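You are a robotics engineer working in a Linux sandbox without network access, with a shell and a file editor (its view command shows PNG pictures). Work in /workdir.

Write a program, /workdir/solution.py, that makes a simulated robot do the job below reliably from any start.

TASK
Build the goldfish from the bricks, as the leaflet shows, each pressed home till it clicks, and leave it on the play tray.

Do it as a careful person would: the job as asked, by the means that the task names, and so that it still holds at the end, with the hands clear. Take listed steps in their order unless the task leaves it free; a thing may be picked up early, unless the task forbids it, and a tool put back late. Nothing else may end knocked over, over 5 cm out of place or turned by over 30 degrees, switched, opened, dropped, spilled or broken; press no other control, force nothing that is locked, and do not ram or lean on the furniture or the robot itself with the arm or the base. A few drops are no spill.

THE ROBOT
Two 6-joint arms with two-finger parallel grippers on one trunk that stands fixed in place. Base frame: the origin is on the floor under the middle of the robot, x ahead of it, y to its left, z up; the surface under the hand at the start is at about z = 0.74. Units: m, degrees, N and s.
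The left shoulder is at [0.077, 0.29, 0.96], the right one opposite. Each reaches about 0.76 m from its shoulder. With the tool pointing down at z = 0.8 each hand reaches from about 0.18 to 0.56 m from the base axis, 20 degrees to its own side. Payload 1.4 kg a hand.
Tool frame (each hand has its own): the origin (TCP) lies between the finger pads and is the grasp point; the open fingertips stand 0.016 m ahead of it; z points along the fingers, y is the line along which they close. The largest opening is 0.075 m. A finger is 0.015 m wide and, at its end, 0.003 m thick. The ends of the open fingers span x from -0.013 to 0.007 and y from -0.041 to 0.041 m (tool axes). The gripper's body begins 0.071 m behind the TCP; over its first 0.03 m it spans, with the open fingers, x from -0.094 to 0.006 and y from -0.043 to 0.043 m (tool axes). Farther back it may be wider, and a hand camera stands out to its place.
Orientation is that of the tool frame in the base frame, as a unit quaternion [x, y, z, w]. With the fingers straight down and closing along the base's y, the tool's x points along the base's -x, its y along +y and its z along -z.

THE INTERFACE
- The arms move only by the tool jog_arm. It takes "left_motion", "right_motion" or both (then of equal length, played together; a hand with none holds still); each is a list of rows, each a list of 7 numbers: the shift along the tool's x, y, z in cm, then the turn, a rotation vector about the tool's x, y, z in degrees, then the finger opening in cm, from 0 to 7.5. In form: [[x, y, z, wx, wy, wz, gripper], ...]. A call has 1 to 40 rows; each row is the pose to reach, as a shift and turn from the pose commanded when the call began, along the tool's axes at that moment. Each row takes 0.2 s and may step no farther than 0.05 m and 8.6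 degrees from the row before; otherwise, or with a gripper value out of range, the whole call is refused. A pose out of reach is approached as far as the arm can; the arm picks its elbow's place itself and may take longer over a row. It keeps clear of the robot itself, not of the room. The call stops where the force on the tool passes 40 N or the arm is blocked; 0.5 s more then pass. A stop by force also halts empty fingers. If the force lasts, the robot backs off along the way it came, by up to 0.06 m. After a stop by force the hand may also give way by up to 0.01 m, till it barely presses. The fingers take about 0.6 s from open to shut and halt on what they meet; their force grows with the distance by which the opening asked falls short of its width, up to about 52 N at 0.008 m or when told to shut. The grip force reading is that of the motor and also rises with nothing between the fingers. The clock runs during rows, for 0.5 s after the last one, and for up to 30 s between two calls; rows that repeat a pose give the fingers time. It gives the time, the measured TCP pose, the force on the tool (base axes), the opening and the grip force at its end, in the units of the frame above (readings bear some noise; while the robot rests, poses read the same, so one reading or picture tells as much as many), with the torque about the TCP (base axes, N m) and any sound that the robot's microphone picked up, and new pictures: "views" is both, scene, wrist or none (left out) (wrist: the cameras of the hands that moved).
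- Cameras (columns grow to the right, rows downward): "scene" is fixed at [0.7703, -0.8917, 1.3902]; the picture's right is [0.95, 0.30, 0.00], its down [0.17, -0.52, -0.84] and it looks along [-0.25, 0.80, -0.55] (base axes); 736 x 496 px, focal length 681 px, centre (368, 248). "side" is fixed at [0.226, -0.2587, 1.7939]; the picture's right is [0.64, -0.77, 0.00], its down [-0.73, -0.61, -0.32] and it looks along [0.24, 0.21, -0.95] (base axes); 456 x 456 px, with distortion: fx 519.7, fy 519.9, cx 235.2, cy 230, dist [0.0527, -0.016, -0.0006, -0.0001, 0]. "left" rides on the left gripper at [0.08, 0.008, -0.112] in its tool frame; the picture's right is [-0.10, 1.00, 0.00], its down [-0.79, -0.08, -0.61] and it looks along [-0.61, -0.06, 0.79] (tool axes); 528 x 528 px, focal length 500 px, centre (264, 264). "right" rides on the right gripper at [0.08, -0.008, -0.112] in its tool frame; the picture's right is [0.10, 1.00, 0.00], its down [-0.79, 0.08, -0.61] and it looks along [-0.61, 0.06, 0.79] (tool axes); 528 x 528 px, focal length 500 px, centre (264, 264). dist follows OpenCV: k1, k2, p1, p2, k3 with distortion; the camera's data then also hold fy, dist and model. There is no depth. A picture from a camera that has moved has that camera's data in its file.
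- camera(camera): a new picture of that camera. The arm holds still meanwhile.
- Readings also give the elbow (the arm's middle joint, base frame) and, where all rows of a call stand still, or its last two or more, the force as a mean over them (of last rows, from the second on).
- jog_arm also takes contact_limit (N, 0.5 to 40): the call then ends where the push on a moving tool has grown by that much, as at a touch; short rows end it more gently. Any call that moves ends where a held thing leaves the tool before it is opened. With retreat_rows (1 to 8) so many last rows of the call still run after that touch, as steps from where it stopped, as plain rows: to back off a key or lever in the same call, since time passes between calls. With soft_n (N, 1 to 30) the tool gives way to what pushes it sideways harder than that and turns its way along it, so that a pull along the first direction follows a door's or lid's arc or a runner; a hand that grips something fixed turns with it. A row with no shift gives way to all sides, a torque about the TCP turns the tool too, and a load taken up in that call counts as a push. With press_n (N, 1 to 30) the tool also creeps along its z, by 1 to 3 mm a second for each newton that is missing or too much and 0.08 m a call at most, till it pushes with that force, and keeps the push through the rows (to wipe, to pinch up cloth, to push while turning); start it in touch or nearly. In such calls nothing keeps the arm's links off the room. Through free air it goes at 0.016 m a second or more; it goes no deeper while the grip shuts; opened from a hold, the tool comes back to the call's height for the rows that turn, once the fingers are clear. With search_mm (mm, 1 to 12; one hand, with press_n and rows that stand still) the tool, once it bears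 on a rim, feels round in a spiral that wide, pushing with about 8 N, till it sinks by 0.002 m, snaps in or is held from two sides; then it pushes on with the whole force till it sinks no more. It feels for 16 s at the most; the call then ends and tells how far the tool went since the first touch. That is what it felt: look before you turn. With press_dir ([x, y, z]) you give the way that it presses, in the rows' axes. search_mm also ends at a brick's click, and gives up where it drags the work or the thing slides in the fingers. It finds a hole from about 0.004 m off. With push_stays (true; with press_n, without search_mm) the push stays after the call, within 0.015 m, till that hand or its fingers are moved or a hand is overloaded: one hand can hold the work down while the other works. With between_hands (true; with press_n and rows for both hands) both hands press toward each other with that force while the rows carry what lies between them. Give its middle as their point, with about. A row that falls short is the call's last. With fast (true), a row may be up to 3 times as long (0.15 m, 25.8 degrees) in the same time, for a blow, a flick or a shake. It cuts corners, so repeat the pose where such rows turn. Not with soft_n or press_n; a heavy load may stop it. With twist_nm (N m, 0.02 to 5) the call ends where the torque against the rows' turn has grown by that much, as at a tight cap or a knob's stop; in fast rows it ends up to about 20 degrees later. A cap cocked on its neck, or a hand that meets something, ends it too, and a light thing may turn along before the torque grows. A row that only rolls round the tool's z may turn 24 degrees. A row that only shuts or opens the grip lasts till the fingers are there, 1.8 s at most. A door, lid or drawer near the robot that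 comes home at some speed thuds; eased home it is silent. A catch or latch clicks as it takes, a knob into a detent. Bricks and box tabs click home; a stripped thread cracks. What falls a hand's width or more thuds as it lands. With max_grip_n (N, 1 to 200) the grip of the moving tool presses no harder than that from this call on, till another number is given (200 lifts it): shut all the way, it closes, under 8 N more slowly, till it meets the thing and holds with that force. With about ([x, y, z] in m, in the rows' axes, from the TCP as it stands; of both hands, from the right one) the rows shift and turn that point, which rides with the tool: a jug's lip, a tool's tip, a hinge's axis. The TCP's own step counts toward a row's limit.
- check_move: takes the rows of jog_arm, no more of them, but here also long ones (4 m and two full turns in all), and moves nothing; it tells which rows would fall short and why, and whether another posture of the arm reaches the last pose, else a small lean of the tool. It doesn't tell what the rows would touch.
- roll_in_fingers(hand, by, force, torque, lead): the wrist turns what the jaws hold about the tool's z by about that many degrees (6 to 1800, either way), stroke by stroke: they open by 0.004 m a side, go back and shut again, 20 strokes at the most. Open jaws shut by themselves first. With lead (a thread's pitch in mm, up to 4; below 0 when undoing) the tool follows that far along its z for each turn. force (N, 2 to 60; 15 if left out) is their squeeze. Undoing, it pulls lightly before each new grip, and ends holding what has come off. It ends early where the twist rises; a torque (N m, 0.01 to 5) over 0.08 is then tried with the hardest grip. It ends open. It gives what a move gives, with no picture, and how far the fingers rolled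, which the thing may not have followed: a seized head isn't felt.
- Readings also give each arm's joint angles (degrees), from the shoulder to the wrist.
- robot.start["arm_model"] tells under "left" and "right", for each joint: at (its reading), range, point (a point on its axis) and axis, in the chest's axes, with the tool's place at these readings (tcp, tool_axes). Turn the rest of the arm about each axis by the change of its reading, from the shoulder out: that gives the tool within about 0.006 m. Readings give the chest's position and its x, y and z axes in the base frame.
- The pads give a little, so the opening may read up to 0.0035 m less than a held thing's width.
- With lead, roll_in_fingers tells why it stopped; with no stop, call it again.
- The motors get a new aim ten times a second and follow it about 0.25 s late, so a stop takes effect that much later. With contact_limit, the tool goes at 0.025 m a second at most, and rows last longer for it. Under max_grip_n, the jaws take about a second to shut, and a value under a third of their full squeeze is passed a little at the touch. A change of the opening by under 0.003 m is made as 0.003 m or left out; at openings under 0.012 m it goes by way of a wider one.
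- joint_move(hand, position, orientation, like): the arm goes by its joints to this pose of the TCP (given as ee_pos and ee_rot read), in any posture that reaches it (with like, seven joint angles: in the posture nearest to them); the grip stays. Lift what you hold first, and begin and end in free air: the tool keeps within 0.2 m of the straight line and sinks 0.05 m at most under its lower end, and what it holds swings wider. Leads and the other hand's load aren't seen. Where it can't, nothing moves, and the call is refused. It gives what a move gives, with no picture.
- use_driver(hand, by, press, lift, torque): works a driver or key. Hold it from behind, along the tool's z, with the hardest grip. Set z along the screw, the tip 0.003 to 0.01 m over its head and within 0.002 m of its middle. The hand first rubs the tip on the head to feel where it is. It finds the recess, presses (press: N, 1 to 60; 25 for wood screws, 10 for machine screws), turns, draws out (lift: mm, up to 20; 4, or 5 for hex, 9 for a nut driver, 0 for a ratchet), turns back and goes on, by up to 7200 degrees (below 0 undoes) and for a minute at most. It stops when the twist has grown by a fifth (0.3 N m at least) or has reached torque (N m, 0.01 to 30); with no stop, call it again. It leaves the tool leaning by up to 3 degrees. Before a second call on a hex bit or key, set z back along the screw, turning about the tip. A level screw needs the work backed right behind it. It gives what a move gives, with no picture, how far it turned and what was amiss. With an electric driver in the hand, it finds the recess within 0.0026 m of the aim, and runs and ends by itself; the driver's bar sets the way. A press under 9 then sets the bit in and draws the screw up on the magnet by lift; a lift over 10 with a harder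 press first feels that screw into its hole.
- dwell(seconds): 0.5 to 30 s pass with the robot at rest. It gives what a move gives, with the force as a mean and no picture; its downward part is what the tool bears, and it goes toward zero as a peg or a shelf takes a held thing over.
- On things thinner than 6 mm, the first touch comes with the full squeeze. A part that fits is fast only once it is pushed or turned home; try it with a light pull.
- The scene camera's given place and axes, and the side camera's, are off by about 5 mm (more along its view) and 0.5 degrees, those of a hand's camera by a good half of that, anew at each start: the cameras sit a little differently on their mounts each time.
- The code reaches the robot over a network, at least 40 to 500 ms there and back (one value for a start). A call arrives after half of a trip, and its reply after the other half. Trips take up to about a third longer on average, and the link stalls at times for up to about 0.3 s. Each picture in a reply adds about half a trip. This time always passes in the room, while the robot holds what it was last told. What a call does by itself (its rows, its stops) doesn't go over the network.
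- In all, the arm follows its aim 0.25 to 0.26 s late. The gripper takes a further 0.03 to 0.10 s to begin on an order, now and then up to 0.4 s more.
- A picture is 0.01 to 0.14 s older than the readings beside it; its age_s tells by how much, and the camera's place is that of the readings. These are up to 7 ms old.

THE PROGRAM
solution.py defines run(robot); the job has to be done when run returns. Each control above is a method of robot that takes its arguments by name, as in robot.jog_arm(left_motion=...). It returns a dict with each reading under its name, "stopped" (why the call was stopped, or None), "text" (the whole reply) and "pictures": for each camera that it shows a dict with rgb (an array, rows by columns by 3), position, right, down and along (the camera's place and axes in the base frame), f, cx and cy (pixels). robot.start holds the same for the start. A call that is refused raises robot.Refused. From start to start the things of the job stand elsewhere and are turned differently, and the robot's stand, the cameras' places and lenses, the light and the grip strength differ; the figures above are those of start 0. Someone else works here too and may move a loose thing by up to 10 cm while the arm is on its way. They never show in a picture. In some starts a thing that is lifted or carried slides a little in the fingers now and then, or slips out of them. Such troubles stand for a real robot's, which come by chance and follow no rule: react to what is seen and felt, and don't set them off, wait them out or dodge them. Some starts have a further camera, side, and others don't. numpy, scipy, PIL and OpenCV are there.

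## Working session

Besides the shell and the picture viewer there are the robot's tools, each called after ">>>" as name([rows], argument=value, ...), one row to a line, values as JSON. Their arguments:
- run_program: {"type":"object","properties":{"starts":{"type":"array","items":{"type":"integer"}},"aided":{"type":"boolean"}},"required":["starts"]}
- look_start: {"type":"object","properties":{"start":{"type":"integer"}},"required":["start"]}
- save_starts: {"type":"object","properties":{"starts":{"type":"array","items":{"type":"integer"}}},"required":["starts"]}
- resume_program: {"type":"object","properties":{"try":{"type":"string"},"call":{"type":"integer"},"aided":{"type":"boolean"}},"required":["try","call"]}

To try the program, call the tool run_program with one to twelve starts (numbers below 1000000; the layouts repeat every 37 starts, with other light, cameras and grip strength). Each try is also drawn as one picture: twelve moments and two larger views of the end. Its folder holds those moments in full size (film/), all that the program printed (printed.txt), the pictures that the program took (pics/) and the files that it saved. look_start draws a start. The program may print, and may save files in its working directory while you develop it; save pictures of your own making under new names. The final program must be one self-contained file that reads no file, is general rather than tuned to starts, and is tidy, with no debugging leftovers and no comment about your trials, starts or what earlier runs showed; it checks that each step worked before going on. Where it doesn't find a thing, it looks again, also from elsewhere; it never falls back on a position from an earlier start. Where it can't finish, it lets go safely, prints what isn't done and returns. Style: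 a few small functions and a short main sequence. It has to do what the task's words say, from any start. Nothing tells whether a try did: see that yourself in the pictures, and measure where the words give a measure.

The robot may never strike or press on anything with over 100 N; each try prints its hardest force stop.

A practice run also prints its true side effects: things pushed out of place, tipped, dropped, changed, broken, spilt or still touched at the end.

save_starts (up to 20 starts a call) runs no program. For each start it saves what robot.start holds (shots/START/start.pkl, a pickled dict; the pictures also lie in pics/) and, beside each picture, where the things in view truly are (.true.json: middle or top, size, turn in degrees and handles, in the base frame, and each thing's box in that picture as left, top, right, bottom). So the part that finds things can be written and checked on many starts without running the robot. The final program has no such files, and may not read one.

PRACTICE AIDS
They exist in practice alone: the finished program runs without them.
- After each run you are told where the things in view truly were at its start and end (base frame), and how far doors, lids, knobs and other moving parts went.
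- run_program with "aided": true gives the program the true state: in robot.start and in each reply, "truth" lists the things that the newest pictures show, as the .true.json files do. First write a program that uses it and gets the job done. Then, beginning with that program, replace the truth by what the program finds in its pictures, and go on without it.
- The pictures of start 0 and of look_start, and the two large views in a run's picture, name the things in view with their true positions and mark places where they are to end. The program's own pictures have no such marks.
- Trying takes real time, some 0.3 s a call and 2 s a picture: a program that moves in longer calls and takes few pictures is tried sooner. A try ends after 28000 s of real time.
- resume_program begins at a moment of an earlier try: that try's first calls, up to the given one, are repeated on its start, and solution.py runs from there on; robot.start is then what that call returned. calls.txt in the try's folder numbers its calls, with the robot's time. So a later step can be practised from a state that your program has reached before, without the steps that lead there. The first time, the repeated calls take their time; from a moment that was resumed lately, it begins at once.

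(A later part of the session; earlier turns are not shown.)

```bash
cd /workdir; ls runs | tail -20
```

```text
040_start566
041_start566
042_start566
043_start566
044_start742
044_start743
044_start744
044_start746
044_start749
044_start750
044_start756
044_start758
044_start759
044_start761
044_start775
044_start776
045_start566
046_start566
047_start749
048_start749
```

>>> run_program(starts=[777,778,782,784,788,790,792,797,800,803,806,809])

```text
start 777: the program ran to its end; ended at 1265 s after 528 calls; force stops 0; side effects: none; picture: runs/049_start777/film.png
truly, at the start (base frame, m): play tray top [0.532, -0.088, 0.744], turned -89.0 degrees; blue base plate middle [0.465, -0.091, 0.749], turned 92.0 degrees; light blue two-by-three brick middle [0.617, -0.066, 0.756], turned -89.0 degrees; green round brick middle [0.437, -0.229, 0.756], turned -87.0 degrees; white two-by-four building plate middle [0.489, 0.173, 0.749], turned -86.0 degrees; green round plate middle [0.499, -0.231, 0.749], turned 93.0 degrees; orange two-by-four brick middle [0.549, 0.176, 0.756], turned 93.0 degrees; orange two-by-three brick middle [0.561, -0.297, 0.756], turned 94.0 degrees; yellow two-by-four building plate middle [0.499, -0.31, 0.749], turned 92.0 degrees; orange two-by-three building plate middle [0.616, 0.012, 0.749], turned -90.0 degrees; orange two-by-four building plate middle [0.612, 0.174, 0.749], turned -88.0 degrees; orange two-by-two brick middle [0.439, -0.295, 0.756], turned -91.0 degrees; orange two-by-two sloped brick middle [0.557, -0.231, 0.756], turned -90.0 degrees; red two-by-two sloped brick middle [0.493, 0.096, 0.756], turned 89.0 degrees; white one-by-two brick middle [0.418, 0.191, 0.756], turned -92.0 degrees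; black round brick middle [0.419, 0.134, 0.756], turned 93.0 degrees
truly, at the end (base frame, m): play tray top [0.532, -0.088, 0.744], turned -89.0 degrees; blue base plate middle [0.47, -0.068, 0.749], turned 96.0 degrees; light blue two-by-three brick middle [0.469, -0.06, 0.762], turned 96.0 degrees; green round brick middle [0.474, -0.116, 0.762], turned -84.0 degrees; white two-by-four building plate middle [0.47, -0.068, 0.775], turned -84.0 degrees; green round plate middle [0.474, -0.116, 0.775], turned 96.0 degrees; orange two-by-four brick middle [0.473, -0.1, 0.788], turned -84.0 degrees; orange two-by-three brick middle [0.467, -0.044, 0.788], turned 96.0 degrees; yellow two-by-four building plate middle [0.47, -0.068, 0.801], turned -174.0 degrees; orange two-by-three building plate middle [0.466, -0.028, 0.8], turned -84.0 degrees; orange two-by-four building plate middle [0.474, -0.116, 0.801], turned -84.0 degrees; orange two-by-two brick middle [0.47, -0.068, 0.813], turned -84.0 degrees; orange two-by-two sloped brick middle [0.473, -0.1, 0.813], turned -84.0 degrees; red two-by-two sloped brick middle [0.476, -0.132, 0.813], turned 96.0 degrees; white one-by-two brick middle [0.467, -0.044, 0.813], turned -174.0 degrees; black round brick middle [0.474, -0.027, 0.813], turned 89.0 degrees
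Setback: no loose orange 2x4 brick is to be seen
Setback: the fingers didn't get round the brick
Setback: the base plate isn't where it was
The goldfish is built.

start 778: the program ran to its end; ended at 1342 s after 484 calls; force stops 0; side effects: none; picture: runs/049_start778/film.png
truly, at the start (base frame, m): play tray top [0.518, 0.089, 0.744], turned 88.0 degrees; blue base plate middle [0.585, 0.088, 0.749], turned -91.0 degrees; light blue two-by-three brick middle [0.431, 0.071, 0.756], turned 87.0 degrees; green round brick middle [0.621, 0.224, 0.756], turned 89.0 degrees; white two-by-four building plate middle [0.546, -0.174, 0.749], turned 91.0 degrees; green round plate middle [0.559, 0.23, 0.749], turned -90.0 degrees; orange two-by-four brick middle [0.486, -0.174, 0.756], turned -91.0 degrees; orange two-by-three brick middle [0.5, 0.3, 0.756], turned -89.0 degrees; yellow two-by-four building plate middle [0.563, 0.309, 0.749], turned -92.0 degrees; orange two-by-three building plate middle [0.428, -0.006, 0.749], turned 87.0 degrees; orange two-by-four building plate middle [0.423, -0.168, 0.749], turned 89.0 degrees; orange two-by-two brick middle [0.622, 0.291, 0.756], turned 85.0 degrees; orange two-by-two sloped brick middle [0.5, 0.233, 0.756], turned 86.0 degrees; red two-by-two sloped brick middle [0.547, -0.097, 0.756], turned -95.0 degrees; white one-by-two brick middle [0.616, -0.196, 0.756], turned 85.0 degrees; black round brick middle [0.618, -0.139, 0.756], turned -90.0 degrees
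truly, at the end (base frame, m): play tray top [0.519, 0.089, 0.744], turned 88.0 degrees; blue base plate middle [0.524, 0.106, 0.749], turned -84.0 degrees; light blue two-by-three brick middle [0.523, 0.114, 0.762], turned 96.0 degrees; green round brick middle [0.529, 0.058, 0.762], turned 96.0 degrees; white two-by-four building plate middle [0.524, 0.106, 0.775], turned -84.0 degrees; green round plate middle [0.529, 0.058, 0.775], turned -84.0 degrees; orange two-by-four brick middle [0.527, 0.074, 0.788], turned -84.0 degrees; orange two-by-three brick middle [0.522, 0.13, 0.788], turned -84.0 degrees; yellow two-by-four building plate middle [0.524, 0.106, 0.801], turned -174.0 degrees; orange two-by-three building plate middle [0.52, 0.146, 0.8], turned 96.0 degrees; orange two-by-four building plate middle [0.529, 0.058, 0.801], turned 96.0 degrees; orange two-by-two brick middle [0.524, 0.106, 0.814], turned 6.0 degrees; orange two-by-two sloped brick middle [0.527, 0.074, 0.813], turned -84.0 degrees; red two-by-two sloped brick middle [0.53, 0.042, 0.813], turned 96.0 degrees; white one-by-two brick middle [0.522, 0.13, 0.813], turned 6.0 degrees; black round brick middle [0.528, 0.147, 0.813], turned -168.0 degrees
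The goldfish is built.

start 782: the program ran to its end; ended at 1249 s after 478 calls; force stops 0; side effects: none; picture: runs/049_start782/film.png
truly, at the start (base frame, m): play tray top [0.525, 0.019, 0.744], turned 101.0 degrees; blue base plate middle [0.59, 0.033, 0.749], turned -78.0 degrees; light blue two-by-three brick middle [0.444, -0.018, 0.756], turned 100.0 degrees; green round brick middle [0.595, 0.173, 0.756], turned 102.0 degrees; white two-by-four building plate middle [0.61, -0.232, 0.749], turned 104.0 degrees; green round plate middle [0.534, 0.165, 0.749], turned -77.0 degrees; orange two-by-four brick middle [0.551, -0.244, 0.756], turned -78.0 degrees; orange two-by-three brick middle [0.461, 0.22, 0.756], turned -76.0 degrees; yellow two-by-four building plate middle [0.521, 0.244, 0.749], turned -79.0 degrees; orange two-by-three building plate middle [0.458, -0.094, 0.749], turned 100.0 degrees; orange two-by-four building plate middle [0.489, -0.253, 0.749], turned 102.0 degrees; orange two-by-two brick middle [0.582, 0.238, 0.756], turned 98.0 degrees; orange two-by-two sloped brick middle [0.476, 0.155, 0.756], turned 99.0 degrees; red two-by-two sloped brick middle [0.594, -0.157, 0.756], turned -82.0 degrees; white one-by-two brick middle [0.683, -0.238, 0.756], turned 98.0 degrees; black round brick middle [0.673, -0.182, 0.756], turned -77.0 degrees
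truly, at the end (base frame, m): play tray top [0.525, 0.019, 0.744], turned 101.0 degrees; blue base plate middle [0.491, 0.045, 0.749], turned -105.0 degrees; light blue two-by-three brick middle [0.493, 0.052, 0.762], turned 75.0 degrees; green round brick middle [0.478, -0.002, 0.762], turned 75.0 degrees; white two-by-four building plate middle [0.491, 0.045, 0.775], turned 75.0 degrees; green round plate middle [0.478, -0.002, 0.775], turned -15.0 degrees; orange two-by-four brick middle [0.482, 0.014, 0.788], turned -105.0 degrees; orange two-by-three brick middle [0.497, 0.068, 0.788], turned -106.0 degrees; yellow two-by-four building plate middle [0.491, 0.045, 0.801], turned 164.0 degrees; orange two-by-three building plate middle [0.502, 0.083, 0.801], turned 74.0 degrees; orange two-by-four building plate middle [0.478, -0.002, 0.801], turned 75.0 degrees; orange two-by-two brick middle [0.491, 0.045, 0.813], turned -16.0 degrees; orange two-by-two sloped brick middle [0.5, 0.075, 0.833], turned 73.0 degrees; red two-by-two sloped brick middle [0.474, -0.017, 0.813], turned 75.0 degrees; white one-by-two brick middle [0.498, 0.068, 0.813], turned 164.0 degrees; black round brick middle [0.494, 0.085, 0.814], turned -150.0 degrees
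Setback: the fingers didn't get round the brick
Setback: the right arm was stopped: stopped in row 3 (right hand): the held thing left the tool; the commanded pose is now the measured one
The goldfish is built.

start 784: the program ran to its end; ended at 1176 s after 514 calls; force stops 0; side effects: none; picture: runs/049_start784/film.png
truly, at the start (base frame, m): play tray top [0.499, 0.062, 0.744], turned -82.0 degrees; blue base plate middle [0.433, 0.051, 0.749], turned 99.0 degrees; light blue two-by-three brick middle [0.581, 0.095, 0.756], turned -82.0 degrees; green round brick middle [0.422, -0.089, 0.756], turned -80.0 degrees; white two-by-four building plate middle [0.424, 0.316, 0.749], turned -79.0 degrees; green round plate middle [0.484, -0.083, 0.749], turned 100.0 degrees; orange two-by-four brick middle [0.484, 0.327, 0.756], turned 100.0 degrees; orange two-by-three brick middle [0.554, -0.142, 0.756], turned 101.0 degrees; yellow two-by-four building plate middle [0.493, -0.162, 0.749], turned 99.0 degrees; orange two-by-three building plate middle [0.57, 0.172, 0.749], turned -83.0 degrees; orange two-by-four building plate middle [0.546, 0.333, 0.749], turned -81.0 degrees; orange two-by-two brick middle [0.432, -0.155, 0.756], turned -84.0 degrees; orange two-by-two sloped brick middle [0.542, -0.076, 0.756], turned -83.0 degrees; red two-by-two sloped brick middle [0.437, 0.241, 0.756], turned 96.0 degrees; white one-by-two brick middle [0.352, 0.326, 0.756], turned -85.0 degrees; black round brick middle [0.36, 0.269, 0.756], turned 101.0 degrees
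truly, at the end (base frame, m): play tray top [0.498, 0.062, 0.744], turned -82.0 degrees; blue base plate middle [0.424, 0.045, 0.749], turned 99.0 degrees; light blue two-by-three brick middle [0.425, 0.037, 0.762], turned -81.0 degrees; green round brick middle [0.417, 0.092, 0.762], turned -81.0 degrees; white two-by-four building plate middle [0.424, 0.045, 0.775], turned 99.0 degrees; green round plate middle [0.417, 0.092, 0.775], turned 9.0 degrees; orange two-by-four brick middle [0.419, 0.076, 0.788], turned 99.0 degrees; orange two-by-three brick middle [0.428, 0.021, 0.788], turned 99.0 degrees; yellow two-by-four building plate middle [0.424, 0.045, 0.801], turned -171.0 degrees; orange two-by-three building plate middle [0.43, 0.005, 0.801], turned -81.0 degrees; orange two-by-four building plate middle [0.417, 0.092, 0.801], turned 99.0 degrees; orange two-by-two brick middle [0.424, 0.045, 0.813], turned -81.0 degrees; orange two-by-two sloped brick middle [0.428, 0.013, 0.833], turned -81.0 degrees; red two-by-two sloped brick middle [0.414, 0.108, 0.813], turned -81.0 degrees; white one-by-two brick middle [0.427, 0.021, 0.813], turned -171.0 degrees; black round brick middle [0.438, 0.006, 0.813], turned -12.0 degrees
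Setback: the orange 2x3 brick isn't where it was
All bricks are in place and pressed down; clicks not heard: 1.

start 788: the program ran to its end; ended at 1096 s after 407 calls; force stops 0; side effects: none; picture: runs/049_start788/film.png
truly, at the start (base frame, m): play tray top [0.513, 0.205, 0.744], turned 92.0 degrees; blue base plate middle [0.58, 0.209, 0.749], turned -87.0 degrees; light blue two-by-three brick middle [0.428, 0.181, 0.756], turned 92.0 degrees; green round brick middle [0.606, 0.347, 0.756], turned 94.0 degrees; white two-by-four building plate middle [0.56, -0.056, 0.749], turned 95.0 degrees; green round plate middle [0.544, 0.348, 0.749], turned -86.0 degrees; orange two-by-four brick middle [0.5, -0.06, 0.756], turned -86.0 degrees; orange two-by-three brick middle [0.48, 0.413, 0.756], turned -85.0 degrees; yellow two-by-four building plate middle [0.542, 0.427, 0.749], turned -87.0 degrees; orange two-by-three building plate middle [0.431, 0.103, 0.749], turned 91.0 degrees; orange two-by-four building plate middle [0.437, -0.059, 0.749], turned 93.0 degrees; orange two-by-two brick middle [0.602, 0.413, 0.756], turned 90.0 degrees; orange two-by-two sloped brick middle [0.485, 0.347, 0.756], turned 91.0 degrees; red two-by-two sloped brick middle [0.555, 0.021, 0.756], turned -90.0 degrees; white one-by-two brick middle [0.631, -0.073, 0.756], turned 89.0 degrees; black round brick middle [0.63, -0.016, 0.756], turned -86.0 degrees
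truly, at the end (base frame, m): play tray top [0.513, 0.205, 0.744], turned 92.0 degrees; blue base plate middle [0.528, 0.207, 0.749], turned -106.0 degrees; light blue two-by-three brick middle [0.526, 0.199, 0.762], turned 74.0 degrees; green round brick middle [0.542, 0.253, 0.762], turned 74.0 degrees; white two-by-four building plate middle [0.528, 0.207, 0.775], turned 74.0 degrees; green round plate middle [0.542, 0.253, 0.775], turned 164.0 degrees; orange two-by-four brick middle [0.537, 0.238, 0.788], turned 74.0 degrees; orange two-by-three brick middle [0.522, 0.184, 0.788], turned 74.0 degrees; yellow two-by-four building plate middle [0.528, 0.207, 0.801], turned 164.0 degrees; orange two-by-three building plate middle [0.517, 0.169, 0.8], turned -106.0 degrees; orange two-by-four building plate middle [0.542, 0.253, 0.8], turned -106.0 degrees; orange two-by-two brick middle [0.528, 0.207, 0.813], turned 164.0 degrees; orange two-by-two sloped brick middle [0.537, 0.238, 0.813], turned 74.0 degrees; red two-by-two sloped brick middle [0.546, 0.269, 0.813], turned -106.0 degrees; white one-by-two brick middle [0.522, 0.184, 0.813], turned 164.0 degrees; black round brick middle [0.51, 0.171, 0.813], turned 3.0 degrees
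Setback: the white 1x2 brick isn't where it was
The goldfish is built.

start 790: the program ran to its end; ended at 931 s after 401 calls; force stops 0; side effects: none; picture: runs/049_start790/film.png
truly, at the start (base frame, m): play tray top [0.547, -0.023, 0.744], turned -86.0 degrees; blue base plate middle [0.481, -0.029, 0.749], turned 95.0 degrees; light blue two-by-three brick middle [0.631, 0.004, 0.756], turned -87.0 degrees; green round brick middle [0.459, -0.168, 0.756], turned -85.0 degrees; white two-by-four building plate middle [0.492, 0.236, 0.749], turned -83.0 degrees; green round plate middle [0.521, -0.167, 0.749], turned 96.0 degrees; orange two-by-four brick middle [0.552, 0.242, 0.756], turned 95.0 degrees; orange two-by-three brick middle [0.587, -0.231, 0.756], turned 97.0 degrees; yellow two-by-four building plate middle [0.525, -0.247, 0.749], turned 94.0 degrees; orange two-by-three building plate middle [0.626, 0.081, 0.749], turned -87.0 degrees; orange two-by-four building plate middle [0.614, 0.243, 0.749], turned -85.0 degrees; orange two-by-two brick middle [0.465, -0.234, 0.756], turned -89.0 degrees; orange two-by-two sloped brick middle [0.58, -0.164, 0.756], turned -88.0 degrees; red two-by-two sloped brick middle [0.499, 0.159, 0.756], turned 91.0 degrees; white one-by-two brick middle [0.42, 0.25, 0.756], turned -89.0 degrees; black round brick middle [0.424, 0.193, 0.756], turned 96.0 degrees
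truly, at the end (base frame, m): play tray top [0.548, -0.023, 0.744], turned -86.0 degrees; blue base plate middle [0.481, -0.031, 0.749], turned 94.0 degrees; light blue two-by-three brick middle [0.48, -0.023, 0.762], turned -86.0 degrees; green round brick middle [0.484, -0.079, 0.762], turned 4.0 degrees; white two-by-four building plate middle [0.481, -0.031, 0.775], turned -86.0 degrees; green round plate middle [0.484, -0.079, 0.775], turned -176.0 degrees; orange two-by-four brick middle [0.483, -0.063, 0.788], turned 94.0 degrees; orange two-by-three brick middle [0.479, -0.007, 0.788], turned 94.0 degrees; yellow two-by-four building plate middle [0.481, -0.031, 0.801], turned -176.0 degrees; orange two-by-three building plate middle [0.478, 0.009, 0.8], turned -86.0 degrees; orange two-by-four building plate middle [0.484, -0.079, 0.801], turned -86.0 degrees; orange two-by-two brick middle [0.481, -0.031, 0.813], turned -86.0 degrees; orange two-by-two sloped brick middle [0.483, -0.063, 0.813], turned -86.0 degrees; red two-by-two sloped brick middle [0.485, -0.095, 0.813], turned 94.0 degrees; white one-by-two brick middle [0.479, -0.007, 0.813], turned -176.0 degrees; black round brick middle [0.47, 0.008, 0.813], turned 133.0 degrees
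The goldfish is built.

start 792: the program ran to its end; ended at 2288 s after 639 calls; force stops 0; side effects: none; picture: runs/049_start792/film.png
truly, at the start (base frame, m): play tray top [0.521, -0.021, 0.744], turned -94.0 degrees; blue base plate middle [0.454, -0.017, 0.749], turned 87.0 degrees; light blue two-by-three brick middle [0.608, -0.006, 0.756], turned -95.0 degrees; green round brick middle [0.414, -0.152, 0.756], turned -93.0 degrees; white two-by-four building plate middle [0.502, 0.243, 0.749], turned -91.0 degrees; green round plate middle [0.475, -0.16, 0.749], turned 88.0 degrees; orange two-by-four brick middle [0.563, 0.241, 0.756], turned 87.0 degrees; orange two-by-three brick middle [0.531, -0.232, 0.756], turned 89.0 degrees; yellow two-by-four building plate middle [0.468, -0.239, 0.749], turned 86.0 degrees; orange two-by-three building plate middle [0.614, 0.071, 0.749], turned -95.0 degrees; orange two-by-four building plate middle [0.625, 0.233, 0.749], turned -93.0 degrees; orange two-by-two brick middle [0.41, -0.218, 0.756], turned -97.0 degrees; orange two-by-two sloped brick middle [0.533, -0.165, 0.756], turned -96.0 degrees; red two-by-two sloped brick middle [0.499, 0.166, 0.756], turned 83.0 degrees; white one-by-two brick middle [0.434, 0.268, 0.756], turned -97.0 degrees; black round brick middle [0.429, 0.211, 0.756], turned 88.0 degrees
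truly, at the end (base frame, m): play tray top [0.522, -0.021, 0.744], turned -94.0 degrees; blue base plate middle [0.457, -0.021, 0.749], turned 88.0 degrees; light blue two-by-three brick middle [0.457, -0.013, 0.762], turned -92.0 degrees; green round brick middle [0.455, -0.069, 0.762], turned 178.0 degrees; white two-by-four building plate middle [0.457, -0.021, 0.775], turned -92.0 degrees; green round plate middle [0.455, -0.069, 0.775], turned -2.0 degrees; orange two-by-four brick middle [0.455, -0.053, 0.788], turned 88.0 degrees; orange two-by-three brick middle [0.458, 0.003, 0.788], turned 88.0 degrees; yellow two-by-four building plate middle [0.457, -0.021, 0.801], turned 178.0 degrees; orange two-by-three building plate middle [0.489, 0.217, 0.749], turned -11.0 degrees; orange two-by-four building plate middle [0.455, -0.069, 0.8], turned 88.0 degrees; orange two-by-two brick middle [0.41, -0.218, 0.756], turned -97.0 degrees; orange two-by-two sloped brick middle [0.534, -0.165, 0.756], turned -96.0 degrees; red two-by-two sloped brick middle [0.5, 0.166, 0.756], turned 83.0 degrees; white one-by-two brick middle [0.434, 0.268, 0.756], turned -97.0 degrees; black round brick middle [0.43, 0.211, 0.756], turned 88.0 degrees
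Setback: the seat is out of reach with this grip
Setback: the orange 2x3 plate isn't where it was
Setback: the fingers didn't get round the brick
Setback: the orange 2x3 plate isn't where it was
Setback: the orange 2x3 plate isn't where it was
Setback: the orange 2x3 plate isn't where it was
Setback: the orange 2x3 plate isn't where it was
Setback: the orange 2x3 plate isn't where it was
Setback: the orange 2x3 plate isn't where it was
Setback: the orange 2x3 plate isn't where it was
Setback: the orange 2x3 plate isn't where it was
Setback: the orange 2x3 plate isn't where it was
Setback: the orange 2x3 plate isn't where it was
Setback: the orange 2x3 plate isn't where it was
Setback: the orange 2x3 plate isn't where it was
Setback: the orange 2x3 plate isn't where it was
Setback: the orange 2x3 plate isn't where it was
Setback: the orange 2x3 plate isn't where it was
Setback: the orange 2x3 plate isn't where it was
Setback: the orange 2x3 plate isn't where it was
Setback: the orange 2x3 plate isn't where it was
Not done; still to be fitted: orange 2x3 plate, orange 2x2 sloped brick, orange 2x2 brick, red 2x2 sloped brick, white 1x2 brick, black 1x1 round brick, black 1x1 round brick, red 2x3 sloped brick, orange 2x2 sloped brick

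start 797: the program ran to its end; ended at 1370 s after 493 calls; force stops 0; side effects: none; picture: runs/049_start797/film.png
truly, at the start (base frame, m): play tray top [0.52, -0.093, 0.744], turned -110.0 degrees; blue base plate middle [0.457, -0.072, 0.749], turned 72.0 degrees; light blue two-by-three brick middle [0.608, -0.102, 0.756], turned -110.0 degrees; green round brick middle [0.381, -0.191, 0.756], turned -108.0 degrees; white two-by-four building plate middle [0.573, 0.167, 0.749], turned -106.0 degrees; green round plate middle [0.438, -0.214, 0.749], turned 72.0 degrees; orange two-by-four brick middle [0.63, 0.148, 0.756], turned 72.0 degrees; orange two-by-three brick middle [0.473, -0.299, 0.756], turned 73.0 degrees; yellow two-by-four building plate middle [0.41, -0.289, 0.749], turned 71.0 degrees; orange two-by-three building plate middle [0.634, -0.029, 0.749], turned -110.0 degrees; orange two-by-four building plate middle [0.688, 0.124, 0.749], turned -109.0 degrees; orange two-by-two brick middle [0.36, -0.253, 0.756], turned -112.0 degrees; orange two-by-two sloped brick middle [0.493, -0.235, 0.756], turned -111.0 degrees; red two-by-two sloped brick middle [0.549, 0.094, 0.756], turned 68.0 degrees; white one-by-two brick middle [0.513, 0.209, 0.756], turned -113.0 degrees; black round brick middle [0.494, 0.155, 0.756], turned 73.0 degrees
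truly, at the end (base frame, m): play tray top [0.52, -0.093, 0.744], turned -110.0 degrees; blue base plate middle [0.449, -0.058, 0.749], turned 70.0 degrees; light blue two-by-three brick middle [0.451, -0.05, 0.762], turned 70.0 degrees; green round brick middle [0.433, -0.103, 0.762], turned -110.0 degrees; white two-by-four building plate middle [0.449, -0.058, 0.775], turned -110.0 degrees; green round plate middle [0.433, -0.103, 0.775], turned 71.0 degrees; orange two-by-four brick middle [0.438, -0.088, 0.788], turned 70.0 degrees; orange two-by-three brick middle [0.457, -0.035, 0.788], turned 70.0 degrees; yellow two-by-four building plate middle [0.449, -0.058, 0.801], turned 160.0 degrees; orange two-by-three building plate middle [0.462, -0.02, 0.8], turned -110.0 degrees; orange two-by-four building plate middle [0.433, -0.103, 0.801], turned -109.0 degrees; orange two-by-two brick middle [0.449, -0.058, 0.813], turned -109.0 degrees; orange two-by-two sloped brick middle [0.438, -0.088, 0.813], turned -110.0 degrees; red two-by-two sloped brick middle [0.427, -0.118, 0.813], turned 71.0 degrees; white one-by-two brick middle [0.457, -0.035, 0.813], turned 160.0 degrees; black round brick middle [0.47, -0.023, 0.813], turned -122.0 degrees
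Setback: the orange 2x3 plate isn't where it was
Setback: the red 2x3 sloped brick isn't where it was
Setback: the red 2x3 sloped brick isn't where it was
Setback: the fingers didn't get round the brick
The goldfish is built.

start 800: the program ran to its end; ended at 877 s after 367 calls; force stops 0; side effects: none; picture: runs/049_start800/film.png
truly, at the start (base frame, m): play tray top [0.461, 0.013, 0.744], turned -83.0 degrees; blue base plate middle [0.395, 0.004, 0.749], turned 98.0 degrees; light blue two-by-three brick middle [0.544, 0.044, 0.756], turned -84.0 degrees; green round brick middle [0.38, -0.136, 0.756], turned -82.0 degrees; white two-by-four building plate middle [0.392, 0.269, 0.749], turned -80.0 degrees; green round plate middle [0.442, -0.132, 0.749], turned 99.0 degrees; orange two-by-four brick middle [0.452, 0.278, 0.756], turned 98.0 degrees; orange two-by-three brick middle [0.511, -0.192, 0.756], turned 100.0 degrees; yellow two-by-four building plate middle [0.45, -0.211, 0.749], turned 97.0 degrees; orange two-by-three building plate middle [0.534, 0.121, 0.749], turned -84.0 degrees; orange two-by-four building plate middle [0.514, 0.282, 0.749], turned -82.0 degrees; orange two-by-two brick middle [0.389, -0.202, 0.756], turned -86.0 degrees; orange two-by-two sloped brick middle [0.5, -0.126, 0.756], turned -85.0 degrees; red two-by-two sloped brick middle [0.404, 0.193, 0.756], turned 94.0 degrees; white one-by-two brick middle [0.32, 0.28, 0.756], turned -86.0 degrees; black round brick middle [0.326, 0.223, 0.756], turned 99.0 degrees
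truly, at the end (base frame, m): play tray top [0.461, 0.013, 0.744], turned -83.0 degrees; blue base plate middle [0.395, 0.003, 0.749], turned 98.0 degrees; light blue two-by-three brick middle [0.396, -0.005, 0.762], turned -82.0 degrees; green round brick middle [0.388, 0.05, 0.762], turned -82.0 degrees; white two-by-four building plate middle [0.395, 0.003, 0.775], turned -82.0 degrees; green round plate middle [0.388, 0.05, 0.775], turned 8.0 degrees; orange two-by-four brick middle [0.39, 0.034, 0.788], turned 98.0 degrees; orange two-by-three brick middle [0.398, -0.021, 0.788], turned -82.0 degrees; yellow two-by-four building plate middle [0.395, 0.003, 0.801], turned -172.0 degrees; orange two-by-three building plate middle [0.401, -0.037, 0.8], turned -82.0 degrees; orange two-by-four building plate middle [0.388, 0.05, 0.801], turned 98.0 degrees; orange two-by-two brick middle [0.395, 0.003, 0.813], turned -82.0 degrees; orange two-by-two sloped brick middle [0.4, -0.03, 0.833], turned -81.0 degrees; red two-by-two sloped brick middle [0.385, 0.066, 0.814], turned -82.0 degrees; white one-by-two brick middle [0.398, -0.021, 0.813], turned -172.0 degrees; black round brick middle [0.409, -0.036, 0.813], turned -24.0 degrees
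The goldfish is built.

start 803: the program ran to its end; ended at 1440 s after 632 calls; force stops 0; side effects: none; picture: runs/049_start803/film.png
truly, at the start (base frame, m): play tray top [0.505, 0.082, 0.744], turned -82.0 degrees; blue base plate middle [0.439, 0.072, 0.749], turned 99.0 degrees; light blue two-by-three brick middle [0.587, 0.115, 0.756], turned -83.0 degrees; green round brick middle [0.427, -0.069, 0.756], turned -81.0 degrees; white two-by-four building plate middle [0.432, 0.337, 0.749], turned -79.0 degrees; green round plate middle [0.488, -0.063, 0.749], turned 100.0 degrees; orange two-by-four brick middle [0.491, 0.347, 0.756], turned 99.0 degrees; orange two-by-three brick middle [0.558, -0.122, 0.756], turned 101.0 degrees; yellow two-by-four building plate middle [0.497, -0.142, 0.749], turned 98.0 degrees; orange two-by-three building plate middle [0.577, 0.191, 0.749], turned -83.0 degrees; orange two-by-four building plate middle [0.554, 0.352, 0.749], turned -81.0 degrees; orange two-by-two brick middle [0.436, -0.134, 0.756], turned -85.0 degrees; orange two-by-two sloped brick middle [0.546, -0.057, 0.756], turned -84.0 degrees; red two-by-two sloped brick middle [0.445, 0.261, 0.756], turned 95.0 degrees; white one-by-two brick middle [0.36, 0.347, 0.756], turned -85.0 degrees; black round brick middle [0.367, 0.29, 0.756], turned 100.0 degrees
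truly, at the end (base frame, m): play tray top [0.505, 0.082, 0.744], turned -82.0 degrees; blue base plate middle [0.436, 0.073, 0.749], turned 99.0 degrees; light blue two-by-three brick middle [0.437, 0.065, 0.762], turned -81.0 degrees; green round brick middle [0.428, 0.12, 0.762], turned -81.0 degrees; white two-by-four building plate middle [0.436, 0.073, 0.775], turned 99.0 degrees; green round plate middle [0.428, 0.12, 0.775], turned -171.0 degrees; orange two-by-four brick middle [0.43, 0.104, 0.788], turned 99.0 degrees; orange two-by-three brick middle [0.439, 0.049, 0.788], turned 99.0 degrees; yellow two-by-four building plate middle [0.435, 0.072, 0.801], turned -171.0 degrees; orange two-by-three building plate middle [0.442, 0.033, 0.801], turned 99.0 degrees; orange two-by-four building plate middle [0.428, 0.12, 0.801], turned 99.0 degrees; orange two-by-two brick middle [0.435, 0.072, 0.813], turned -81.0 degrees; orange two-by-two sloped brick middle [0.44, 0.041, 0.833], turned -81.0 degrees; red two-by-two sloped brick middle [0.425, 0.136, 0.813], turned -81.0 degrees; white one-by-two brick middle [0.439, 0.049, 0.813], turned -171.0 degrees; black round brick middle [0.45, 0.034, 0.813], turned 111.0 degrees
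Setback: the red 2x2 sloped brick isn't where it was
All bricks are in place and pressed down; clicks not heard: 1.

start 806: the program ran to its end; ended at 988 s after 431 calls; force stops 0; side effects: none; picture: runs/049_start806/film.png
truly, at the start (base frame, m): play tray top [0.525, 0.013, 0.744], turned -93.0 degrees; blue base plate middle [0.458, 0.015, 0.749], turned 88.0 degrees; light blue two-by-three brick middle [0.612, 0.029, 0.756], turned -94.0 degrees; green round brick middle [0.42, -0.12, 0.756], turned -92.0 degrees; white two-by-four building plate middle [0.501, 0.277, 0.749], turned -90.0 degrees; green round plate middle [0.481, -0.127, 0.749], turned 89.0 degrees; orange two-by-four brick middle [0.562, 0.275, 0.756], turned 88.0 degrees; orange two-by-three brick middle [0.538, -0.198, 0.756], turned 90.0 degrees; yellow two-by-four building plate middle [0.475, -0.206, 0.749], turned 87.0 degrees; orange two-by-three building plate middle [0.616, 0.107, 0.749], turned -94.0 degrees; orange two-by-four building plate middle [0.624, 0.269, 0.749], turned -92.0 degrees; orange two-by-two brick middle [0.417, -0.186, 0.756], turned -96.0 degrees; orange two-by-two sloped brick middle [0.539, -0.131, 0.756], turned -95.0 degrees; red two-by-two sloped brick middle [0.5, 0.2, 0.756], turned 84.0 degrees; white one-by-two brick middle [0.433, 0.3, 0.756], turned -96.0 degrees; black round brick middle [0.429, 0.243, 0.756], turned 89.0 degrees
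truly, at the end (base frame, m): play tray top [0.525, 0.013, 0.744], turned -93.0 degrees; blue base plate middle [0.453, 0.016, 0.749], turned 90.0 degrees; light blue two-by-three brick middle [0.454, 0.024, 0.762], turned -90.0 degrees; green round brick middle [0.453, -0.032, 0.762], turned 180.0 degrees; white two-by-four building plate middle [0.453, 0.016, 0.775], turned -90.0 degrees; green round plate middle [0.453, -0.032, 0.775], turned 90.0 degrees; orange two-by-four brick middle [0.453, -0.016, 0.788], turned -90.0 degrees; orange two-by-three brick middle [0.454, 0.04, 0.788], turned 90.0 degrees; yellow two-by-four building plate middle [0.454, 0.016, 0.801], turned 180.0 degrees; orange two-by-three building plate middle [0.454, 0.056, 0.8], turned -90.0 degrees; orange two-by-four building plate middle [0.453, -0.032, 0.801], turned -91.0 degrees; orange two-by-two brick middle [0.453, 0.016, 0.813], turned -90.0 degrees; orange two-by-two sloped brick middle [0.453, -0.016, 0.813], turned -90.0 degrees; red two-by-two sloped brick middle [0.453, -0.048, 0.813], turned 89.0 degrees; white one-by-two brick middle [0.454, 0.04, 0.813], turned 179.0 degrees; black round brick middle [0.462, 0.056, 0.813], turned -1.0 degrees
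The goldfish is built.

start 809: the program ran to its end; ended at 855 s after 344 calls; force stops 0; side effects: none; picture: runs/049_start809/film.png
truly, at the start (base frame, m): play tray top [0.444, 0.02, 0.744], turned 75.0 degrees; blue base plate middle [0.508, 0.004, 0.749], turned -104.0 degrees; light blue two-by-three brick middle [0.355, 0.023, 0.756], turned 74.0 degrees; green round brick middle [0.575, 0.128, 0.756], turned 76.0 degrees; white two-by-four building plate middle [0.41, -0.243, 0.749], turned 78.0 degrees; green round plate middle [0.516, 0.148, 0.749], turned -104.0 degrees; orange two-by-four brick middle [0.352, -0.228, 0.756], turned -104.0 degrees; orange two-by-three brick middle [0.475, 0.229, 0.756], turned -102.0 degrees; yellow two-by-four building plate middle [0.539, 0.224, 0.749], turned -105.0 degrees; orange two-by-three building plate middle [0.335, -0.052, 0.749], turned 74.0 degrees; orange two-by-four building plate middle [0.292, -0.209, 0.749], turned 75.0 degrees; orange two-by-two brick middle [0.592, 0.192, 0.756], turned 72.0 degrees; orange two-by-two sloped brick middle [0.46, 0.164, 0.756], turned 73.0 degrees; red two-by-two sloped brick middle [0.428, -0.168, 0.756], turned -108.0 degrees; white one-by-two brick middle [0.473, -0.28, 0.756], turned 72.0 degrees; black round brick middle [0.488, -0.225, 0.756], turned -103.0 degrees
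truly, at the end (base frame, m): play tray top [0.444, 0.02, 0.744], turned 75.0 degrees; blue base plate middle [0.461, -0.013, 0.749], turned -73.0 degrees; light blue two-by-three brick middle [0.463, -0.021, 0.762], turned 107.0 degrees; green round brick middle [0.447, 0.033, 0.762], turned 107.0 degrees; white two-by-four building plate middle [0.461, -0.013, 0.775], turned 107.0 degrees; green round plate middle [0.447, 0.033, 0.775], turned 107.0 degrees; orange two-by-four brick middle [0.451, 0.017, 0.788], turned -73.0 degrees; orange two-by-three brick middle [0.468, -0.036, 0.788], turned 107.0 degrees; yellow two-by-four building plate middle [0.461, -0.013, 0.801], turned -163.0 degrees; orange two-by-three building plate middle [0.473, -0.051, 0.8], turned 107.0 degrees; orange two-by-four building plate middle [0.447, 0.033, 0.8], turned 107.0 degrees; orange two-by-two brick middle [0.461, -0.013, 0.813], turned 17.0 degrees; orange two-by-two sloped brick middle [0.451, 0.017, 0.813], turned 107.0 degrees; red two-by-two sloped brick middle [0.442, 0.048, 0.813], turned -73.0 degrees; white one-by-two brick middle [0.468, -0.036, 0.813], turned -163.0 degrees; black round brick middle [0.465, -0.054, 0.813], turned 0.0 degrees
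The goldfish is built.
```

View /workdir/runs/049_start792/film.png

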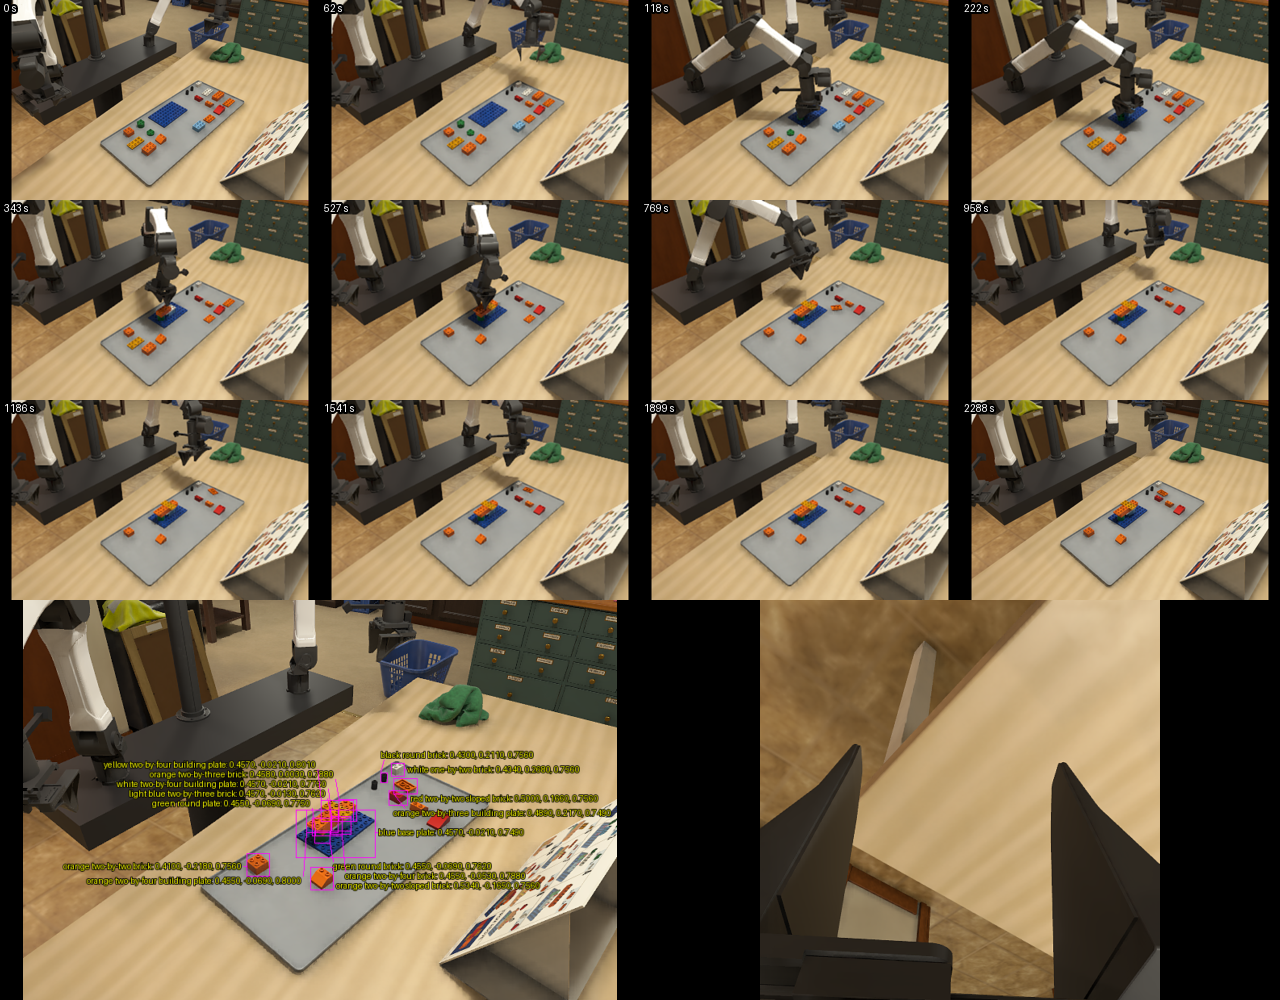

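```bash
cd /workdir && cp solution.py dev/solution_049.py && rm -rf dev/src_049 && cp -r src dev/src_049 && ls runs/049_start792 && ls runs/049_start792/pics | wc -l && cut -c1-200 runs/049_start792/calls.txt | sed -n 200,330p
```

```text
calls.txt
film
film.png
pics
printed.txt
solution.py
1006
200 525.3 s jog_arm
201 527.3 s jog_arm
202 529.4 s jog_arm
203 531.4 s jog_arm
204 533.6 s jog_arm
205 535.6 s jog_arm
206 537.4 s jog_arm
207 539.0 s jog_arm
208 540.7 s jog_arm
209 546.6 s jog_arm
210 549.0 s jog_arm
211 551.7 s jog_arm
212 553.5 s jog_arm
213 554.8 s jog_arm
214 557.5 s jog_arm
215 559.5 s jog_arm
216 560.6 s jog_arm
217 562.1 s jog_arm
218 563.9 s jog_arm
219 565.6 s jog_arm
220 567.3 s jog_arm
221 568.6 s joint_move
222 571.7 s jog_arm
223 578.9 s jog_arm
224 583.3 s jog_arm
225 587.1 s jog_arm
226 590.4 s jog_arm
227 593.5 s jog_arm
228 597.0 s jog_arm
229 600.2 s jog_arm
230 605.0 s jog_arm
231 612.2 s jog_arm
232 613.2 s joint_move
233 618.9 s jog_arm
234 623.1 s jog_arm
235 627.2 s jog_arm
236 633.9 s jog_arm
237 634.9 s joint_move
238 639.6 s jog_arm
239 643.7 s jog_arm
240 648.7 s jog_arm
241 653.0 s jog_arm
242 670.0 s jog_arm
243 672.8 s jog_arm
244 675.7 s jog_arm
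245 678.5 s jog_arm
246 681.2 s jog_arm
247 684.0 s jog_arm
248 686.7 s jog_arm
249 688.4 s jog_arm
250 690.1 s jog_arm
251 691.3 s joint_move
252 694.2 s jog_arm
253 700.6 s jog_arm
254 704.3 s jog_arm
255 708.9 s jog_arm
256 714.3 s jog_arm
257 717.6 s jog_arm
258 720.4 s jog_arm
259 724.2 s jog_arm
260 728.1 s jog_arm
261 735.2 s jog_arm
262 740.2 s jog_arm
263 746.1 s jog_arm
264 750.9 s jog_arm
265 756.1 s jog_arm
266 757.0 s joint_move
267 761.6 s jog_arm
268 766.0 s jog_arm
269 769.3 s jog_arm
270 784.6 s jog_arm
271 785.6 s joint_move
272 790.4 s jog_arm
273 792.8 s jog_arm
274 795.5 s jog_arm
275 797.3 s jog_arm
276 798.6 s jog_arm
277 804.5 s jog_arm
278 806.4 s jog_arm
279 807.9 s jog_arm
280 809.8 s jog_arm
281 812.0 s jog_arm
282 813.7 s jog_arm
283 814.9 s joint_move
284 819.7 s jog_arm
285 824.4 s jog_arm
286 828.1 s jog_arm
287 835.0 s jog_arm
288 838.6 s jog_arm
289 841.9 s jog_arm
290 846.6 s jog_arm
291 852.0 s jog_arm
292 856.0 s jog_arm
293 861.6 s jog_arm
294 862.6 s joint_move
295 868.3 s jog_arm
296 873.1 s jog_arm
297 877.4 s jog_arm
298 883.0 s jog_arm
299 883.9 s joint_move
300 887.7 s jog_arm
301 889.9 s jog_arm
302 891.6 s jog_arm
303 892.8 s joint_move
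304 897.2 s jog_arm
305 903.6 s jog_arm
306 907.9 s jog_arm
307 913.5 s jog_arm
308 918.5 s jog_arm
309 922.4 s jog_arm
310 926.7 s jog_arm
311 932.2 s jog_arm
312 937.9 s jog_arm
313 941.6 s jog_arm
314 945.9 s jog_arm
315 951.1 s jog_arm
316 957.7 s jog_arm
317 961.3 s jog_arm
318 969.7 s jog_arm
319 972.2 s jog_arm
320 974.9 s jog_arm
321 977.1 s jog_arm
322 978.4 s jog_arm
323 986.9 s jog_arm
324 989.0 s jog_arm
325 990.5 s jog_arm
326 992.3 s jog_arm
327 994.4 s jog_arm
328 996.1 s jog_arm
329 997.3 s joint_move
330 1000.3 s jog_arm
```

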